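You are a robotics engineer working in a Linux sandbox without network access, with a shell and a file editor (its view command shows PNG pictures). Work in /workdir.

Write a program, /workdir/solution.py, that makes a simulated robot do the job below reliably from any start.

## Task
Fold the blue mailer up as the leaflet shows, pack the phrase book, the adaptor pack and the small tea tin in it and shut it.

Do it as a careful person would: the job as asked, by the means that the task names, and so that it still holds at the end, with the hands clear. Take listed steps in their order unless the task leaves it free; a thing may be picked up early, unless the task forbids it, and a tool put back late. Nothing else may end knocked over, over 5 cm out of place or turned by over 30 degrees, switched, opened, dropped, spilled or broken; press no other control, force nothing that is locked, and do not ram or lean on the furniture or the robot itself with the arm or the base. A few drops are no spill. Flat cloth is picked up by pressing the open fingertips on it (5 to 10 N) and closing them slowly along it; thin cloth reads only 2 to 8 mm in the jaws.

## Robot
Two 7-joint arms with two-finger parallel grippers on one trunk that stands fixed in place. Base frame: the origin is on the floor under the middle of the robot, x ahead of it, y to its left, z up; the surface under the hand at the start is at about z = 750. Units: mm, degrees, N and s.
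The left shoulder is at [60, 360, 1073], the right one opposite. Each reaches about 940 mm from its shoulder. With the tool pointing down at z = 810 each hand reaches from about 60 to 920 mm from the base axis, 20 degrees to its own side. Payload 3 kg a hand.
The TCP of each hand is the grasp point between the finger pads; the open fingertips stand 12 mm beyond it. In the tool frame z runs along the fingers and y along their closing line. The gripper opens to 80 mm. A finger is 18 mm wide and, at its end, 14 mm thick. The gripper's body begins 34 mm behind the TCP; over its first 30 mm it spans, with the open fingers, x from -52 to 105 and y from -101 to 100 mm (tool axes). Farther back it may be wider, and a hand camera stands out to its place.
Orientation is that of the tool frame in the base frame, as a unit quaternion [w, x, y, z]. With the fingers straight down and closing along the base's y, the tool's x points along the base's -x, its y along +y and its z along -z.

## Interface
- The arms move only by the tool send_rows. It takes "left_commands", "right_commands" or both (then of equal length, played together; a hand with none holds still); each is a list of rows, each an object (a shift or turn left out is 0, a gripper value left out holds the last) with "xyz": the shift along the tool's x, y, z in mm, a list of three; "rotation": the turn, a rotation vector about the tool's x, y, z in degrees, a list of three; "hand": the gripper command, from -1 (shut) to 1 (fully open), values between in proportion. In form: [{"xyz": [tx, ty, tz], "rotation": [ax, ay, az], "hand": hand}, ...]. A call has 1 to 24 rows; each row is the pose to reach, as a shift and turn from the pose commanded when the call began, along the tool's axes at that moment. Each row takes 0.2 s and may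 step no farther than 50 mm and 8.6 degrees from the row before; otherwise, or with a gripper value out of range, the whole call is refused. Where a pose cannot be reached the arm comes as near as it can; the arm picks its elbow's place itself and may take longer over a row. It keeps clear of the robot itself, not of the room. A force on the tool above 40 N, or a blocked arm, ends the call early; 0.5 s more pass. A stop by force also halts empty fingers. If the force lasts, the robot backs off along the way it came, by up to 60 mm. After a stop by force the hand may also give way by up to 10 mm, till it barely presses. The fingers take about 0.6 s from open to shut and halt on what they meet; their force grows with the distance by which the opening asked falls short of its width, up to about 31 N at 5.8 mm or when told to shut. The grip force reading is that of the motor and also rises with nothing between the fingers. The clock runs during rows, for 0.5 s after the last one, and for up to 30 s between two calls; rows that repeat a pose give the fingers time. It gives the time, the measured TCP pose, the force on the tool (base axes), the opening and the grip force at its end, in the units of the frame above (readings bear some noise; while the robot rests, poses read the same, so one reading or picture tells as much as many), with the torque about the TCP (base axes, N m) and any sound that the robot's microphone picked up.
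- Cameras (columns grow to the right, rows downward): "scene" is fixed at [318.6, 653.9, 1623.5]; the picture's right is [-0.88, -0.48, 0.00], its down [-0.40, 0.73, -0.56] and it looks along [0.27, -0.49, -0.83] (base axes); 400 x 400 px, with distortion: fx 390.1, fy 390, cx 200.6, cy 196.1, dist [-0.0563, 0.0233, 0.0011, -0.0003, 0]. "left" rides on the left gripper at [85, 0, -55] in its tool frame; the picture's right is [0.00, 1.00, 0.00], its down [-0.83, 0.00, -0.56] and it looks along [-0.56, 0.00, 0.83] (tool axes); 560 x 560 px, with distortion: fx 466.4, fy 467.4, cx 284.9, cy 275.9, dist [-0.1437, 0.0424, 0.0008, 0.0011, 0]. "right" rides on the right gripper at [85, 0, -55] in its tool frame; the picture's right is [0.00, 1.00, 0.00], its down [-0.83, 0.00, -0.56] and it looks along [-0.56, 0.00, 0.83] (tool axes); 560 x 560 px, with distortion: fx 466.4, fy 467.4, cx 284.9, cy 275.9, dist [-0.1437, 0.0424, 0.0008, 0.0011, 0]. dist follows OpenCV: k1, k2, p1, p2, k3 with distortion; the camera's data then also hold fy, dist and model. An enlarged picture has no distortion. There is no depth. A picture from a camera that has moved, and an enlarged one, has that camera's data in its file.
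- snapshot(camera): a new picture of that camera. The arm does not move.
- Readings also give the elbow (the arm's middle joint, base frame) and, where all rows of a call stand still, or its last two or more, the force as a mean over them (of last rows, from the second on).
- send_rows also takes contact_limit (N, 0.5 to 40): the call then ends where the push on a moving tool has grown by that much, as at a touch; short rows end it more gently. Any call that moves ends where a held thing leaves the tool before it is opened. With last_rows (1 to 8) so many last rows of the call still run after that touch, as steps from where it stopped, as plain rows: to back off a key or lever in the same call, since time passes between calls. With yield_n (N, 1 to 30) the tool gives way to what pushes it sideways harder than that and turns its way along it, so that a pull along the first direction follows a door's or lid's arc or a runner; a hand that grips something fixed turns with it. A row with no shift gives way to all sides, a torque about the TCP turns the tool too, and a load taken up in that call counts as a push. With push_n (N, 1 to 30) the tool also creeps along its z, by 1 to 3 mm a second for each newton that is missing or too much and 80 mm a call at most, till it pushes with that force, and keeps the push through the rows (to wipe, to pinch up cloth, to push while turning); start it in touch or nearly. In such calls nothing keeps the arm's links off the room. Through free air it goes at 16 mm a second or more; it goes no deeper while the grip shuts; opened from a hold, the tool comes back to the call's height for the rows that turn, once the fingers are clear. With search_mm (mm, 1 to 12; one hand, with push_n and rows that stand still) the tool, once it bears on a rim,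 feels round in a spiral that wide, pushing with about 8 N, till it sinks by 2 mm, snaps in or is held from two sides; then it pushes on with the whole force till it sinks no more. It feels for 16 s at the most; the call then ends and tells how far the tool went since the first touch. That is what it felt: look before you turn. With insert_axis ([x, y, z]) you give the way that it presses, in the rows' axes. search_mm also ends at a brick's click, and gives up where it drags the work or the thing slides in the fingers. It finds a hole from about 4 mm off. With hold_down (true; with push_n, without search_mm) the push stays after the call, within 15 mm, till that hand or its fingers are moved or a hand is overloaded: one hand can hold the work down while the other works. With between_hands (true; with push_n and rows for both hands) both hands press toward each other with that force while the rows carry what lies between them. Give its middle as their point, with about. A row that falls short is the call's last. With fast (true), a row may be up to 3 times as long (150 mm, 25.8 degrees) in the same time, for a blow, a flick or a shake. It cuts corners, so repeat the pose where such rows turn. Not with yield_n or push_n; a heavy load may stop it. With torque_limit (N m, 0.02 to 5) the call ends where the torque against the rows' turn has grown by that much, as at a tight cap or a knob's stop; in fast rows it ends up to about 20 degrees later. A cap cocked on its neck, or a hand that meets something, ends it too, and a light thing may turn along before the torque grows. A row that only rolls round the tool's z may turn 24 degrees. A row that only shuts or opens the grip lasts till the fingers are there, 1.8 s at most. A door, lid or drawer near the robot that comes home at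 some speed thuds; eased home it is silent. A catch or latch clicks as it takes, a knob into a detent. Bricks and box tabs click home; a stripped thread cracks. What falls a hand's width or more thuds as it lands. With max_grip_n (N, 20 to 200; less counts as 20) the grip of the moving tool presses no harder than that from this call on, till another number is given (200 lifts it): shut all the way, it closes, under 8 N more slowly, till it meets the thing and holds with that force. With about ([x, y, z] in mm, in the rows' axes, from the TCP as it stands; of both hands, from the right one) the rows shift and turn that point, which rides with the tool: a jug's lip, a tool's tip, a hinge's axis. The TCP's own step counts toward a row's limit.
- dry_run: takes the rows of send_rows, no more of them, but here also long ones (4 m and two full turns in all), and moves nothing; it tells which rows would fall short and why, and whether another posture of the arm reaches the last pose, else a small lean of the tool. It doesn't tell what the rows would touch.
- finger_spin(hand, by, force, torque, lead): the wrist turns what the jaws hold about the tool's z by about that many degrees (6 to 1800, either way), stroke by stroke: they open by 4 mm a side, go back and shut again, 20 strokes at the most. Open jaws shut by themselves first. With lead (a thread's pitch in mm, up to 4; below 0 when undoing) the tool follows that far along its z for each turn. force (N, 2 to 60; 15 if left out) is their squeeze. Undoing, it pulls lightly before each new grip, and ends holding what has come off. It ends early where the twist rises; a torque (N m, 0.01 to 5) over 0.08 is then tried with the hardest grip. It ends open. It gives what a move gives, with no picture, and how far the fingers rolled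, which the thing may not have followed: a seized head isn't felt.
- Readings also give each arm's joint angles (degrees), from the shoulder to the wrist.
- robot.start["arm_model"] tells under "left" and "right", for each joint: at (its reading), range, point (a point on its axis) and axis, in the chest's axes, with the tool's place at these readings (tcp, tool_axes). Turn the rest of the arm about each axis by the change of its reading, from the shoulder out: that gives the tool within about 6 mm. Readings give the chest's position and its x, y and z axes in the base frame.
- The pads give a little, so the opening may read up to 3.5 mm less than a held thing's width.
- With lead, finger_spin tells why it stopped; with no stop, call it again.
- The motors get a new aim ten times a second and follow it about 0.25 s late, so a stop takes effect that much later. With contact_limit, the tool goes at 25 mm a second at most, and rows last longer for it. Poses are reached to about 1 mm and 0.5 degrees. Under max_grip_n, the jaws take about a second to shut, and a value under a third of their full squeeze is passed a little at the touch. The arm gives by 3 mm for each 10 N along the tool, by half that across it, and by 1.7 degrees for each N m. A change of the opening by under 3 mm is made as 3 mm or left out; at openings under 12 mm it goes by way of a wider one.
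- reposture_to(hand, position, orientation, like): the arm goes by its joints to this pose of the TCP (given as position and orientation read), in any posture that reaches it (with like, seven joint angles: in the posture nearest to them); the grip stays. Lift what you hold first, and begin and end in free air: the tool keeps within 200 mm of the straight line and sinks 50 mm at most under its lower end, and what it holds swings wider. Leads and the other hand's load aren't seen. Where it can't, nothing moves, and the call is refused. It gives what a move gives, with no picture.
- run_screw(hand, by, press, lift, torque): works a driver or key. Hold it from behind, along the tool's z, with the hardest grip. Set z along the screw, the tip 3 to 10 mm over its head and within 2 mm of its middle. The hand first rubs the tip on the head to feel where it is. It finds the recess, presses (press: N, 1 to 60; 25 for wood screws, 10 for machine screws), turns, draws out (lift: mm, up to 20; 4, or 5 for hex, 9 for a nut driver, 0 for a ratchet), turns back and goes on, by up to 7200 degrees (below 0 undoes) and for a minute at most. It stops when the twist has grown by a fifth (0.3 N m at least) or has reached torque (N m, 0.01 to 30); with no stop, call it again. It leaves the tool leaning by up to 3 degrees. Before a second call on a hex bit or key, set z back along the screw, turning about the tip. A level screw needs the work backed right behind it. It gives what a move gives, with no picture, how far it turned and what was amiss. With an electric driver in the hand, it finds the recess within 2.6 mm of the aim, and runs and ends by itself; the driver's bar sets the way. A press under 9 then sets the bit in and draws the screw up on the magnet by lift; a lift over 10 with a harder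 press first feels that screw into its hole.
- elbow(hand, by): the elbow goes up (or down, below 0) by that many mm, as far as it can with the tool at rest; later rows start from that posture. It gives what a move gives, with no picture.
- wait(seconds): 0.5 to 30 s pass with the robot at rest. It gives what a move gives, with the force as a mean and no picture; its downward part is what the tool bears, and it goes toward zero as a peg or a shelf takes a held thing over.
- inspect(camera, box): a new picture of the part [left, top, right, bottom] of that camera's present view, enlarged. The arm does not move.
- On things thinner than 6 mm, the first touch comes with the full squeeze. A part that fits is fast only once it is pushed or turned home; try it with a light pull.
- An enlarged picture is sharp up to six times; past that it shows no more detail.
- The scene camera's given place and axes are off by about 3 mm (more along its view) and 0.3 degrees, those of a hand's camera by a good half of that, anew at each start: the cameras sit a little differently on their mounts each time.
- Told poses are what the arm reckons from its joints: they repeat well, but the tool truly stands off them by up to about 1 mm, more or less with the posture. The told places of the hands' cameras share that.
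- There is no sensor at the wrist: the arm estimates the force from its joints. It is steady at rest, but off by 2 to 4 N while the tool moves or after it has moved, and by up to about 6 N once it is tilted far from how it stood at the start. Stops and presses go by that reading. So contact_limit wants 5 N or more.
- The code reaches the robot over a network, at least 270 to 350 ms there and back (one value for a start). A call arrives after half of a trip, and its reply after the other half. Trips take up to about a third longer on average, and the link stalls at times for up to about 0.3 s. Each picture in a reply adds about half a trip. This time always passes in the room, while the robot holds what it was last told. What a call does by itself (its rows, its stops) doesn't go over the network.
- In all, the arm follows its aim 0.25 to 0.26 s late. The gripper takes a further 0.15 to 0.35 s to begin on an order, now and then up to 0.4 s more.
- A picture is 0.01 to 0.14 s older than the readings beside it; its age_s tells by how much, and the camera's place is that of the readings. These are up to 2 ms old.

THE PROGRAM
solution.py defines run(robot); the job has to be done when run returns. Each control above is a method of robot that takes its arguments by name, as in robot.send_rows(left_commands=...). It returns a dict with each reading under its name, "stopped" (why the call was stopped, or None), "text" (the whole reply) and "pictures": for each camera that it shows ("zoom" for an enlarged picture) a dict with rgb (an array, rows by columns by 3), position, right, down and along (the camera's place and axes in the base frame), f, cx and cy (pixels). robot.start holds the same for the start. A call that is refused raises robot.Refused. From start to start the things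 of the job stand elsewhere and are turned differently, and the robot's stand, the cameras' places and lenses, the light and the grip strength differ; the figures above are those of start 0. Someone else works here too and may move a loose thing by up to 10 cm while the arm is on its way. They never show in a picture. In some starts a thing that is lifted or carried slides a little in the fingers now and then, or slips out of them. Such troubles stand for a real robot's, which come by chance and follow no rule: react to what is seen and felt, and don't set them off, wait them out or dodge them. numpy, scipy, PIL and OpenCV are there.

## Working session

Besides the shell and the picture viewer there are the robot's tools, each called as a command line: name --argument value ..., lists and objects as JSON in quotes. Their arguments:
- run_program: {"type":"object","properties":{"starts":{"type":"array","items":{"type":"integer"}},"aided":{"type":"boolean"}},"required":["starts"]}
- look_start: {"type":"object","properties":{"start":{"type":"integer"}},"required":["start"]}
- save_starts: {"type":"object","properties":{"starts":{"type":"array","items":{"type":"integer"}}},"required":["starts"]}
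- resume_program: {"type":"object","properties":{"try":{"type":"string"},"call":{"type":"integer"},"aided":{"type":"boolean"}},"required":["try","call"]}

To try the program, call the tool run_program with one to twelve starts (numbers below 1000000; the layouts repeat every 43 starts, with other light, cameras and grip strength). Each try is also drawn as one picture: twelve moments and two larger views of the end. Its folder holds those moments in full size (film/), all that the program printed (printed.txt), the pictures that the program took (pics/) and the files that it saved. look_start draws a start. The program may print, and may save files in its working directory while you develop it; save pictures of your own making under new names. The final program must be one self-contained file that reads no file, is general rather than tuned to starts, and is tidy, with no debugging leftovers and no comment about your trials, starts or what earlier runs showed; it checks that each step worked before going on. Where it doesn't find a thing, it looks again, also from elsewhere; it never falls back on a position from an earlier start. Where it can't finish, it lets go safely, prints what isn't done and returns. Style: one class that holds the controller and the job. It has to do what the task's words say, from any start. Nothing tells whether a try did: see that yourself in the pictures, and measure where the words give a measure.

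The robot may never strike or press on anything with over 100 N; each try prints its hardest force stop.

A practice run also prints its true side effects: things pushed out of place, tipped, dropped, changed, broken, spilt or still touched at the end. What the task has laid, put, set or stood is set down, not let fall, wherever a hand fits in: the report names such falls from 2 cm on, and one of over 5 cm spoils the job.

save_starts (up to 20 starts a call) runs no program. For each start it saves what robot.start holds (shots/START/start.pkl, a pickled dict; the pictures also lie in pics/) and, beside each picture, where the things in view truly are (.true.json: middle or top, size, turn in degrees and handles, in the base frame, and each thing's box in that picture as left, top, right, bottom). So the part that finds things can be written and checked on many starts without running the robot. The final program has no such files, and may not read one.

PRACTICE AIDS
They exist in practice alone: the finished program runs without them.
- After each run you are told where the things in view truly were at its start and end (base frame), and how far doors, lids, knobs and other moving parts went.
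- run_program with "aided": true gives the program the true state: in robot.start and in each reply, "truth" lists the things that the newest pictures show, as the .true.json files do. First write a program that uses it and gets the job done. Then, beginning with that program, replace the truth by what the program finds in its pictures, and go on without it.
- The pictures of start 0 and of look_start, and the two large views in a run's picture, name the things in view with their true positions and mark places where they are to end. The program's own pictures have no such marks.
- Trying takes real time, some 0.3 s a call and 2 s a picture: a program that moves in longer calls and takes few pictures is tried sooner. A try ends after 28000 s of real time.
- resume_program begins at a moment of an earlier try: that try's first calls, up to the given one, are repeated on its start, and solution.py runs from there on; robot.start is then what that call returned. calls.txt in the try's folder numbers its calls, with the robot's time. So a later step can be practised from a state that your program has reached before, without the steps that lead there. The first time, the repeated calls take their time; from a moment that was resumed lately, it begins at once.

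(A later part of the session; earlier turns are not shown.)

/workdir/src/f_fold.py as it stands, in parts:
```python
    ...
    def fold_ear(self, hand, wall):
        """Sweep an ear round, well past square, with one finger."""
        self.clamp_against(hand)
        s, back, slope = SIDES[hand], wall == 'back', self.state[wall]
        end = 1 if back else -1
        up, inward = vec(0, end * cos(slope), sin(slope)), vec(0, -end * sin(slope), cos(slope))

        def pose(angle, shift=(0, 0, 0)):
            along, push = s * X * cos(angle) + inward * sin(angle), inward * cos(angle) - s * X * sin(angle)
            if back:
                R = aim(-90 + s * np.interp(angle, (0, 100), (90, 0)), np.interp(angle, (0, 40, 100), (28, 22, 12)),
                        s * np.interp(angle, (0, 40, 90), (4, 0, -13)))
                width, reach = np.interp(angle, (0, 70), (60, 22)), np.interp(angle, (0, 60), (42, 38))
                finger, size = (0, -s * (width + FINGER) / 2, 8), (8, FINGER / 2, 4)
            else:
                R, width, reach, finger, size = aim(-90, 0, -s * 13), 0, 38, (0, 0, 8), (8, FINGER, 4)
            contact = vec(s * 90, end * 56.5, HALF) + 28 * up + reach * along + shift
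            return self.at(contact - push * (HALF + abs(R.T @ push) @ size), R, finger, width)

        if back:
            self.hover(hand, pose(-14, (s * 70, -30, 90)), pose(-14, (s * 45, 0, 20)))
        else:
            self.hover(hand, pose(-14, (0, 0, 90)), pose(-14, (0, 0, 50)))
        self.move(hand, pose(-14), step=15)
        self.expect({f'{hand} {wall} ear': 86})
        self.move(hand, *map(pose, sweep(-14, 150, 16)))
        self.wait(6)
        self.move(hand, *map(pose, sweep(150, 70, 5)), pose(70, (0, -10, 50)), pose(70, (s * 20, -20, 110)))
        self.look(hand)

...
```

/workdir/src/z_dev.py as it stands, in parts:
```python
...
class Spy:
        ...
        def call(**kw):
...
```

```bash
cd /workdir && sed -i 's/sweep(-14, 150, 16)/sweep(-14, 149, 17)/; s/sweep(150, 70, 5)/sweep(149, 70, 5)/' src/f_fold.py; cat > tmp/pk.sh <<'E'
#!/bin/bash
# pk.sh RUNDIR from to : packing log without the mailer's angles
awk -v a=$2 -v b=$3 '{ if ($1 ~ /^[0-9]+$/) n=$1; if (n>=a && n<=b) print }' /workdir/runs/$1/dev.txt | grep -v "travel:\|FIT\|back_off\|rise:" | sed 's/| \([^ ]*\).*STOP stopped in/\1 STOP/; s/| \([^ ]*\) .*\(heard.*\)/\1 \2/; s/| \([^ ]*\) .*=[-0-9]*/\1/; s/; the commanded.*//; s/ [lr]F[-0-9,]*//; s/(right hand): //; s/the force on the tool changed by as much as was asked/touch/; s/\.0//g; s/  */ /g; s/ after call.*//' | cut -c1-150
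E
chmod +x tmp/pk.sh; tmp/pk.sh 093_start13 340 412; echo; tmp/pk.sh 093_start23 390 430; echo; tmp/pk.sh 093_start6 355 385
```

```text
340 747s pick:1213<pack:1271 R7 e0,0,1 F-1,-1,0 w79.9 g0 -0,-1,0,0,0
 SPOT 341 phrase book [683, -274, 224] ([683, -274, 762], -134, 0)
342 749s pick:1219<pack:1271 R2 e-1,1,-0 F-1,-0,2 w73.9 g0 -0,-1,0,0,0
343 752s feel:282<pick:1220 R6 e-0,0,-1 F1,-2,1 w73.9 g0 -0,-1,0,0,0
344 754s grip:305<pick:1223 R1 e-0,0,-0 F1,-2,1 w51.8 g22 -0,-1,0,0,0
345 755s pick:1225<pack:1271 R3 e-0,1,-0 F-1,-2,-1 w12.5 g0 -0,-1,0,0,0 STOP row 3 the held thing left the tool
346 756s pick:1225<pack:1271 R1 e-0,0,-0 F-1,-2,-1 w0 g18 -0,-1,0,0,0
351 763s grip:305<let_go:635 R1 e0,0,0 F1,-1,1 w22.1 g0 -0,-1,0,0,0
## pack the phrase book
 SPOT 363 phrase book [685, -273, 225] ([684, -273, 762], -136, 0)
364 788s pick:1213<pack:1271 R7 e1,-0,0 F-1,-0,2 w79.9 g0 -1,-0,0,0,0
 SPOT 365 phrase book [684, -274, 224] ([684, -273, 762], -136, 0)
366 791s pick:1219<pack:1271 R2 e-0,0,0 F-0,-2,1 w73.9 g0 -1,-0,0,0,0
367 793s feel:282<pick:1220 R6 e-0,0,-0 F1,-1,1 w73.9 g0 -1,-0,0,0,0
368 795s grip:305<pick:1223 R1 e-0,-0,-1 F1,-1,1 w51.5 g22 -1,-0,0,0,0
369 797s pick:1225<pack:1271 R3 e-0,-1,-1 F-0,-2,-1 w51.5 g22 -1,-0,0,0,0
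370 800s stow:1254<pack:1272 R11 e-0,0,0 F1,-2,1 w51.5 g22 -1,-0,0,0,0
373 804s stow:1257<pack:1272 R10 e0,2,1 F1,-2,-0 w51.5 g22 -0,-1,0,0,0
374 808s feel:282<set_down:1234 R14 e-0,2,1 F0,-2,1 w51.5 g22 -0,-1,0,0,0
375 810s grip:305<set_down:1237 R1 e-0,1,1 F0,-2,1 w60.7 g0 -0,-1,0,0,0
376 812s set_down:1238<stow:1260 R7 e-0,2,1 F-2,1,-0 w60.7 g0 -0,-1,0,0,0
 SPOT 377 phrase book [469, 171, 276] ([469, 172, 761], -82, 0)
378 816s stow:1263<pack:1272 R5 e-0,0,-0 F-1,-0,-0 w60.7 g0 -0,-1,0,0,0
## pack the adaptor pack
 SPOT 382 adaptor pack [619, -202, 216] ([618, -203, 763], -141, 0)
383 826s pick:1213<pack:1271 R8 e1,1,-0 F-1,-2,1 w77.5 g0 -1,-0,0,0,0
 SPOT 384 adaptor pack [618, -203, 220] ([618, -203, 763], -141, 0)
385 828s pick:1219<pack:1271 R2 e-1,-1,-0 F0,-1,-0 w61.7 g0 -1,-0,0,0,0
386 831s feel:282<pick:1220 R6 e-1,0,0 F-1,0,1 w61.7 g0 -1,-0,0,0,0
387 833s grip:305<pick:1223 R1 e-1,0,1 F-1,-1,4 w38.9 g22 -1,-0,0,0,0
388 834s pick:1225<pack:1271 R3 e-0,0,-0 F0,-1,-1 w38.9 g22 -1,-0,0,0,0
389 837s stow:1254<pack:1272 R8 e-1,0,-1 F1,-1,1 w38.9 g22 -1,-0,0,0,0
392 841s stow:1257<pack:1272 R12 e131,-12,6 F-0,-0,0 w0 g18 -1,-0,0,-0,0 STOP row 6 the held thing left the tool
393 844s stow:1257<pack:1272 R7 e0,0,0 F-0,-0,0 w0 g18 -1,-0,0,-0,0
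398 851s grip:305<let_go:635 R1 e0,0,0 F1,-0,0 w22.1 g0 -1,-0,0,-0,0
## pack the adaptor pack
 SPOT 410 adaptor pack None ([472, 49, 759], -82, 0)
 SPOT 412 adaptor pack [473, 48, 279] ([472, 49, 759], -82, 0)

390 844s pick:1225<pack:1271 R3 e0,-0,-1 F-0,0,1 w46.7 g18 -1,-1,0,-1,0
391 846s stow:1254<pack:1272 R6 e0,0,-1 F2,0,2 w46.7 g18 -1,-1,0,-1,0
395 852s stow:1257<pack:1272 R9 e118,-14,5 F0,1,4 w27 g0 -1,-1,0,-1,0 STOP row 4 the held thing left the tool
396 854s stow:1257<pack:1272 R6 e-1,0,0 F1,0,3 w0 g8 -1,-1,0,-1,0
401 862s grip:305<let_go:635 R1 e-0,-0,0 F1,-0,2 w22 g0 -1,-1,0,-1,0
## pack the small tea tin
 SPOT 413 small tea tin None ([487, -45, 759], -119, 0)
 SPOT 415 small tea tin [489, -45, 0] ([487, -45, 759], -119, 0)
416 890s pick:1213<pack:1271 R7 e-0,-1,-0 F-1,0,3 w80 g0 -1,-1,0,-0,0
 SPOT 417 small tea tin [487, -45, 0] ([487, -45, 759], -119, 0)
418 892s pick:1219<pack:1271 R2 e-1,1,-0 F0,1,2 w69.9 g0 -1,-1,0,-0,0
419 894s feel:282<pick:1220 R6 e1,0,-0 F1,3,2 w69.9 g0 -1,-1,0,-0,0
420 897s grip:305<pick:1223 R1 e1,-0,0 F1,3,2 w46.7 g17 -1,-1,0,-0,0
421 898s pick:1225<pack:1271 R3 e1,-0,0 F-1,2,0 w46.7 g17 -1,-1,0,-0,0
422 900s stow:1254<pack:1272 R1 e1,0,-0 F1,1,2 w46.7 g17 -1,-1,0,-0,0
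425 905s stow:1257<pack:1272 R9 e0,-2,0 F-2,-1,5 w46.7 g17 -1,-1,0,-0,0
426 908s feel:282<set_down:1234 R11 e0,-0,5 F0,-0,12 w46.7 g17 -1,-1,0,-0,0
427 911s grip:305<set_down:1237 R1 e0,-0,5 F-1,1,2 w55.7 g0 -1,-1,0,-0,0
428 913s set_down:1238<stow:1260 R7 e0,-2,-0 F-0,1,2 w55.7 g0 -1,-1,0,-0,0
 SPOT 429 small tea tin [469, 177, 0] ([467, 177, 777], -112, 0)
430 916s stow:1263<pack:1272 R5 e0,1,-0 F-2,-1,2 w55.7 g0 -1,-1,0,-0,0
## set the wings

355 748s feel:282<pick:1220 R6 e-1,0,0 F0,0,1 w61.6 g0 -0,-1,0,-0,0
356 752s grip:305<pick:1223 R1 e-1,0,1 F1,0,1 w0 g0 -0,-1,0,-0,0
357 754s pick:1225<pack:1271 R3 e-0,0,0 F0,1,0 w0 g0 -0,-1,0,-0,0
## pack the adaptor pack
 SPOT 373 adaptor pack [670, -221, 0] ([669, -221, 763], -2, 0)
374 786s pick:1213<pack:1271 R12 e-0,0,-0 F2,-1,0 w79.5 g0 -0,-0,0,-0,0
 SPOT 375 adaptor pack [668, -221, 356] ([669, -221, 763], -2, 0)
376 789s pick:1219<pack:1271 R2 e-0,-1,1 F1,0,0 w64.7 g0 -0,-0,0,-0,0
377 791s feel:282<pick:1220 R6 e-0,0,1 F1,1,2 w61.6 g0 -0,-0,0,-0,0
378 793s grip:305<pick:1223 R1 e0,0,1 F1,-0,5 w39.2 g18 -0,-0,0,-0,0
379 795s pick:1225<pack:1271 R3 e0,0,-1 F1,1,0 w39.2 g17 -0,-0,0,-0,0
380 797s stow:1254<pack:1272 R10 e1,1,-0 F0,1,-1 w39.2 g17 -0,-0,0,-0,0
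383 803s stow:1257<pack:1272 R12 e0,1,0 F0,-0,-1 w39.2 g18 -0,-0,0,-0,0
384 807s feel:282<set_down:1234 R14 e-0,1,2 F0,-1,0 w39.2 g18 -0,-0,0,-0,0 STOP row 14 touch
385 809s grip:305<set_down:1237 R1 e0,0,0 F-0,-0,-0 w48.2 g0 2,-1,0,-0,0
```

```bash
cd /workdir; wc src/*.py
```

```text
  151   851  5873 src/a_head.py
  164   837  7663 src/b_motion.py
  210  1486 12230 src/c_vision.py
   99   591  5182 src/d_look.py
  126   680  6199 src/e_hold.py
  272  1737 14063 src/f_fold.py
  138   882  7398 src/g_lid.py
  115   671  5944 src/h_pack.py
   87   414  4067 src/y_run.py
  125   791  6798 src/z_dev.py
 1487  8940 75417 total
```

```bash
cd /workdir; cat src/a_head.py src/b_motion.py
```

```text
"""Fold the blue mailer, pack the three gifts in it and shut it.

The mailer is kept as a model of hinged panels that is fitted to the hand cameras' pictures
before and after every step. Its frame has the origin on the table under the middle of the floor,
x along the length and y toward the lid. Units are mm, degrees and N.
"""
from collections import namedtuple
from contextlib import suppress

import cv2
import numpy as np
from scipy.spatial.transform import Rotation

TABLE = 750.0
TRAY = TABLE + 4
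CARD = 2.9
HALF = CARD / 2
FINGER = 14.5
SIDES = {'left': -1, 'right': 1}
OTHER = {'left': 'right', 'right': 'left'}
SIDE_PARTS = 'wall', 'top', 'inner', 'front ear', 'back ear'
X, Y, Z = np.eye(3)
TIP = (0, 0, 12)
TCP = (0, 0, 0)
CAMERA_PLACE = np.array([85.0, 0.0, -55.0])
CAMERA_TILT = 34
PIXELS, FOCAL, COARSE = 600, 450.0, 4
LID_HINGE = np.array([0.0, 56.5, 60.4])
LID_LENGTH = 109.5
WORK_Y = 210

Pose = namedtuple('Pose', 'p R width', defaults=[None])
Panel = namedtuple('Panel', 'parent hinge axis outline')
View = namedtuple('View', 'hand origin axes rgb blue known evidence')
Gift = namedtuple('Gift', 'width height channels pattern slot')

# A pattern lists patches (x, y, half width, half length, shade); one without a length is a disc.
# A slot gives x and z in the mailer and the hand's tilt that keeps the gripper off the near wall.
GIFTS = {
    'phrase book': Gift(52, 16, (0, 1), [(0, 0, 31, 44, 0), (0, 0, 26, 39, 1), (0, -12, 26, 2.2, 0),
                                         (0, 4.5, 20, 4, 0.6)], (32, 3, 9)),
    'adaptor pack': Gift(40, 18, (0, 1, 2), [(0, 0, 22, 33, 0.6), (0, 0, 20, 31, 1), (0, -9, 12, 0, 0.82),
                                             (-5, -8.7, 2, 0, 0.1), (5, -8.7, 2, 0, 0.1), (0, 22, 8.5, 2, 0.65),
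                                             (0, 15.3, 15, 2, 0.65)], (-34, 3, -9)),
    'small tea tin': Gift(48, 13, (1,), [(0, 0, 31, 0, 0), (0, 0, 24, 0, 1), (0, 0, 12, 0, 0.65)], (28, 19, 0)),
}


def vec(*values):
    return np.array(values, float)


def sin(angle):
    return np.sin(np.radians(angle))


def cos(angle):
    return np.cos(np.radians(angle))


def polar(angle):
    return vec(cos(angle), sin(angle))


def rising(angle):
    """Direction in the mailer's y-z plane, from +y upward."""
    return vec(0, cos(angle), sin(angle))


def rotation(turn):
    """Matrix of a rotation vector."""
    return cv2.Rodrigues(np.radians(turn))[0]


def turn_of(R):
    return Rotation.from_matrix(R).as_rotvec(degrees=True)


def aim(camera, lean=0, side=0):
    """Fingers down, the camera toward an azimuth; the hand leans that way, then sideways."""
    return rotation(Z * camera) @ rotation(Y * lean) @ rotation(X * side) @ np.diag([1.0, -1, -1])


def tool_axes(z, x):
    return np.column_stack([x, np.cross(z, x), z])


def sweep(first, last, count):
    """Evenly spaced values after the first, up to the last."""
    return np.linspace(first, last, count + 1)[1:]


def make_panels():
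    """The flat blank: every panel with its parent, its crease and its outline."""
    def mirrored(half):
        return half + [(-x, y) for x, y in reversed(half)]

    panels = {
        'floor': Panel(None, None, None, mirrored([(93, -56.5), (93, 56.5)])),
        'front': Panel('floor', -56.5 * Y, -X, mirrored([(91, -114), (91, -56.5)])),
        'back': Panel('floor', 56.5 * Y, X, mirrored([(91, 56.5), (91, 115.5)])),
        'lid': Panel('back', 115.5 * Y, X, mirrored([(83, 115.5), (83, 225)])),
        'tuck': Panel('lid', 225 * Y, X, mirrored(
            [(77.5, 225), (77.5, 256), (75, 266), (70.5, 272), (64, 276), (56, 277.8)])),
    }
    ear = [(90, 59.5), (138.5, 59.5), (142.5, 63.5), (142.5, 97), (118, 110.7), (90, 112.7)]
    flaps = {
        'front ear': ('front', [(x, -y) for x, y in ear]),
        'back ear': ('back', ear),
        'wall': ('floor', [(93, -58), (152, -58), (152, 58), (93, 58)]),
        'top': ('{} wall', [(152, -53.5), (159, -53.5), (159, 53.5), (152, 53.5)]),
        'inner': ('{} top', [(159, -53.5), (215, -50.5), (215, 50.5), (159, 53.5)]),
        'wing': ('lid', [(82, 118), (100, 124.3), (110, 133.5), (131.5, 163.5), (131.5, 201), (82, 219.5)]),
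    }
    for side, s in SIDES.items():
        for name, (parent, outline) in flaps.items():
            panels[f'{side} {name}'] = Panel(parent.format(side), s * outline[0][0] * X, -s * Y,
                                             [(s * x, y) for x, y in outline])
    return panels


def panel_edges(name):
    """Start, end and outward normal of each edge of a panel."""
    corners = np.array(PANELS[name].outline, float)
    for a, b in zip(corners, np.roll(corners, -1, axis=0)):
        out = vec(b[1] - a[1], a[0] - b[0]) / np.linalg.norm(b - a)
        yield a, b, out * np.sign(out @ (a - corners.mean(axis=0)))


def make_rim():
    """Points along all edges: their panel, place, outward normal and whether the edge is cut."""
    points = []
    for index, name in enumerate(PANELS):
        creases = [p for key, p in PANELS.items() if p.parent and name in (key, p.parent)]
        for a, b, out in panel_edges(name):
            cut = not any(all(abs(np.cross(vec(*end, 0) - p.hinge, p.axis)[2]) < 1.5 for end in (a, b))
                          for p in creases)
            count = int(np.linalg.norm(b - a) / 4)
            points += [(index, vec(*(a + (b - a) * (i + 0.5) / count), HALF), vec(*out, 0), cut)
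                       for i in range(count)]
    return [np.array(column) for column in zip(*points)]


PANELS = make_panels()
JOINTS = list(PANELS)[1:]
CORNERS = [np.array([(x, y, HALF) for x, y in panel.outline]) for panel in PANELS.values()]
BOUNDS = [np.array([(*out, -out @ a) for a, _, out in panel_edges(name)]) for name in PANELS]
RIM_PANEL, RIM_POINT, RIM_OUT, RIM_CUT = make_rim()
MOUNT = {hand: [f'{hand} camera {i}' for i in range(6)] for hand in SIDES}


class MailerJob:
    """The controller of both arms and the job that they do."""

    def __init__(self, robot):
        self.robot = robot
        self.reading = robot.start
        self.target = {hand: self.measured(hand) for hand in SIDES}
        self.state = dict.fromkeys(['x', 'y', 'yaw', *JOINTS, *MOUNT['left'], *MOUNT['right']], 0.0)
        self.unsure = set()
        self.mount_doubt = 2.0
        self.holding = dict.fromkeys(SIDES)
        self.locked = set()
        self.packed = set()
        self.taken_at = None
        self.heard = ''
        self.work_x = None
        self.troubled = False

    # ------------------------------------------------------------------ moving

    def measured(self, hand):
        w, x, y, z = self.reading[f'{hand}_orientation']
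        return Pose(vec(*self.reading[f'{hand}_position']),
                    Rotation.from_quat([x, y, z, w]).as_matrix(), self.reading[f'{hand}_width'])

    def settle(self, hand):
        """Count the next rows from where the hand really is."""
        self.target[hand] = self.measured(hand)

    def place(self):
        """The mailer's origin and axes in the base frame."""
        return vec(self.state['x'], self.state['y'], TABLE), rotation(Z * self.state['yaw'])

    def at(self, point, R, tip=TIP, width=None):
        """The pose that puts a point of the tool on a point of the mailer's frame."""
        origin, heading = self.place()
        return Pose(origin + heading @ (vec(*point) - R @ vec(*tip)), heading @ R, width)

    def shifted(self, pose, *shift):
        return pose._replace(p=pose.p + self.place()[1] @ vec(*shift))

    @staticmethod
    def drawn_back(pose, distance):
        return pose._replace(p=pose.p - distance * pose.R[:, 2])

    @staticmethod
    def path(start, goal, step):
        """Poses of the rows from start to goal, which close in slowly on the table."""
        turn = turn_of(start.R.T @ goal.R)
        width = start.width if goal.width is None else goal.width

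        def between(f):
            return Pose(start.p + (goal.p - start.p) * f, start.R @ rotation(turn * f),
                        start.width + (width - start.width) * f)

        def height(f):
            p, R, w = between(f)
            return p[2] + 12 * R[2, 2] - 7 * abs(R[2, 0]) - (w / 2 + FINGER) * abs(R[2, 1]) - TABLE

        count = np.ceil(max(1, np.linalg.norm(goal.p - start.p) / step, np.linalg.norm(turn) / 8))
        poses, done = [], 0.0
        while done < 1 - 1e-9:
            ahead, now = min(1.0, done + 1 / count), height(done)
            while height(ahead) < 12 and now - height(ahead) > max(3, 0.6 * (now - 3)):
                ahead = done + (ahead - done) * 0.7
            poses.append(between(ahead))
            done = ahead
        return [pose if goal.width is not None else pose._replace(width=None) for pose in poses]

    def plan(self, ways, step):
        """For each row, the pose of every hand that moves; the hands pass their waypoints together."""
        last, rows = dict(self.target), []
        for i in range(max(map(len, ways.values()))):
            goals = {hand: way[min(i, len(way) - 1)] for hand, way in ways.items()}
            legs = {hand: self.path(last[hand], goal, step) for hand, goal in goals.items()}
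            rows += [{hand: leg[min(k, len(leg) - 1)] for hand, leg in legs.items()}
                     for k in range(max(map(len, legs.values())))]
            for hand, goal in goals.items():
                last[hand] = goal if goal.width is not None else goal._replace(width=last[hand].width)
        return rows

    def row(self, hand, pose):
        p, R, _ = self.target[hand]
        row = {'xyz': (R.T @ (pose.p - p)).tolist(), 'rotation': turn_of(R.T @ pose.R).tolist()}
        if pose.width is not None:
            row['hand'] = float(np.clip(pose.width / 40 - 1, -1, 1))
        return row

    def move_both(self, ways, step=40, **limits):
        """Play the waypoints of one hand or both; raise RuntimeError where a hand is stopped."""
        rows, restarts = self.plan(ways, step), 0
        while rows:
            batch, rows = rows[:24], rows[24:]
            self.reading = self.robot.send_rows(
                **{f'{hand}_commands': [self.row(hand, poses[hand]) for poses in batch] for hand in ways},
                **limits)
            stopped, text = self.reading['stopped'], self.reading['text']
            self.heard += ''.join(line for line in text.splitlines() if 'heard' in line)
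            if stopped and 'held thing left' in stopped and restarts < 4:
                restarts += 1
                rest = batch[int(stopped.split('row ')[1].split()[0]) - 1:] + rows
                for hand in ways:
                    self.settle(hand)
                rows = self.plan({hand: [poses[hand] for poses in rest] for hand in ways}, step)
            elif stopped or 'short by' in text:
                for hand in SIDES:
                    self.settle(hand)
                raise RuntimeError(stopped or 'a pose is out of reach')
            else:
                for hand in ways:
                    widths = [poses[hand].width for poses in batch if poses[hand].width is not None]
                    width = widths[-1] if widths else self.target[hand].width
                    self.target[hand] = batch[-1][hand]._replace(width=width)

    def move(self, hand, *way, width=None, **options):
        """Move one hand; a width given here is asked from the first row on."""
        if width is not None:
            self.target[hand] = self.target[hand]._replace(width=width)
            way = [pose._replace(width=width) for pose in way]
        self.move_both({hand: way}, **options)

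    def hover(self, hand, *way, **options):
        """Move through free air, ready for exact work from there."""
        self.move(hand, *way, **options)
        width = self.target[hand].width
        self.target[hand] = self.measured(hand)._replace(width=width)

    def feel(self, hand, pose):
        """Go toward a pose till something is touched; tell how far short of it the hand stays."""
        with suppress(RuntimeError):
            self.move(hand, pose, step=5, contact_limit=8)
        return np.linalg.norm(pose.p - self.measured(hand).p)

    def travel(self, hand, pose):
        """Go to a pose high over the table, and end in the arm's plain posture with the elbow on top."""
        try:
            self.move(hand, pose)
            twisted = max(map(abs, self.reading[f'{hand}_joint angles'][2:5:2])) > 70
        except RuntimeError:
            if self.reading['stopped'] or self.measured(hand).p[2] < TABLE + 150:
                raise
            twisted = True
        if twisted:
            x, y, z, w = Rotation.from_matrix(pose.R).as_quat().tolist()
            self.reading = self.robot.reposture_to(hand=hand, position=pose.p.tolist(), orientation=[w, x, y, z],
                                                   like=[20, 0, 0, 130, 0, 60, 0])
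            self.settle(hand)
            self.move(hand, pose)
        if abs(sin(self.reading[f'{hand}_joint angles'][1:3]).prod()) > 0.12:
            self.reading = self.robot.elbow(hand=hand, by=300)
        self.settle(hand)

    def grip(self, hand, width, force=200):
        self.move(hand, self.target[hand], width=width, max_grip_n=force)
        return self.reading[f'{hand}_width']

    def pinch(self, hand, what):
        """Shut the jaws on one layer of card."""
        if not 1.2 < self.grip(hand, 0) < 5:
            raise RuntimeError(f'the {hand} hand missed the {what}')

    def wait(self, seconds):
        self.reading = self.robot.wait(seconds=seconds)
```

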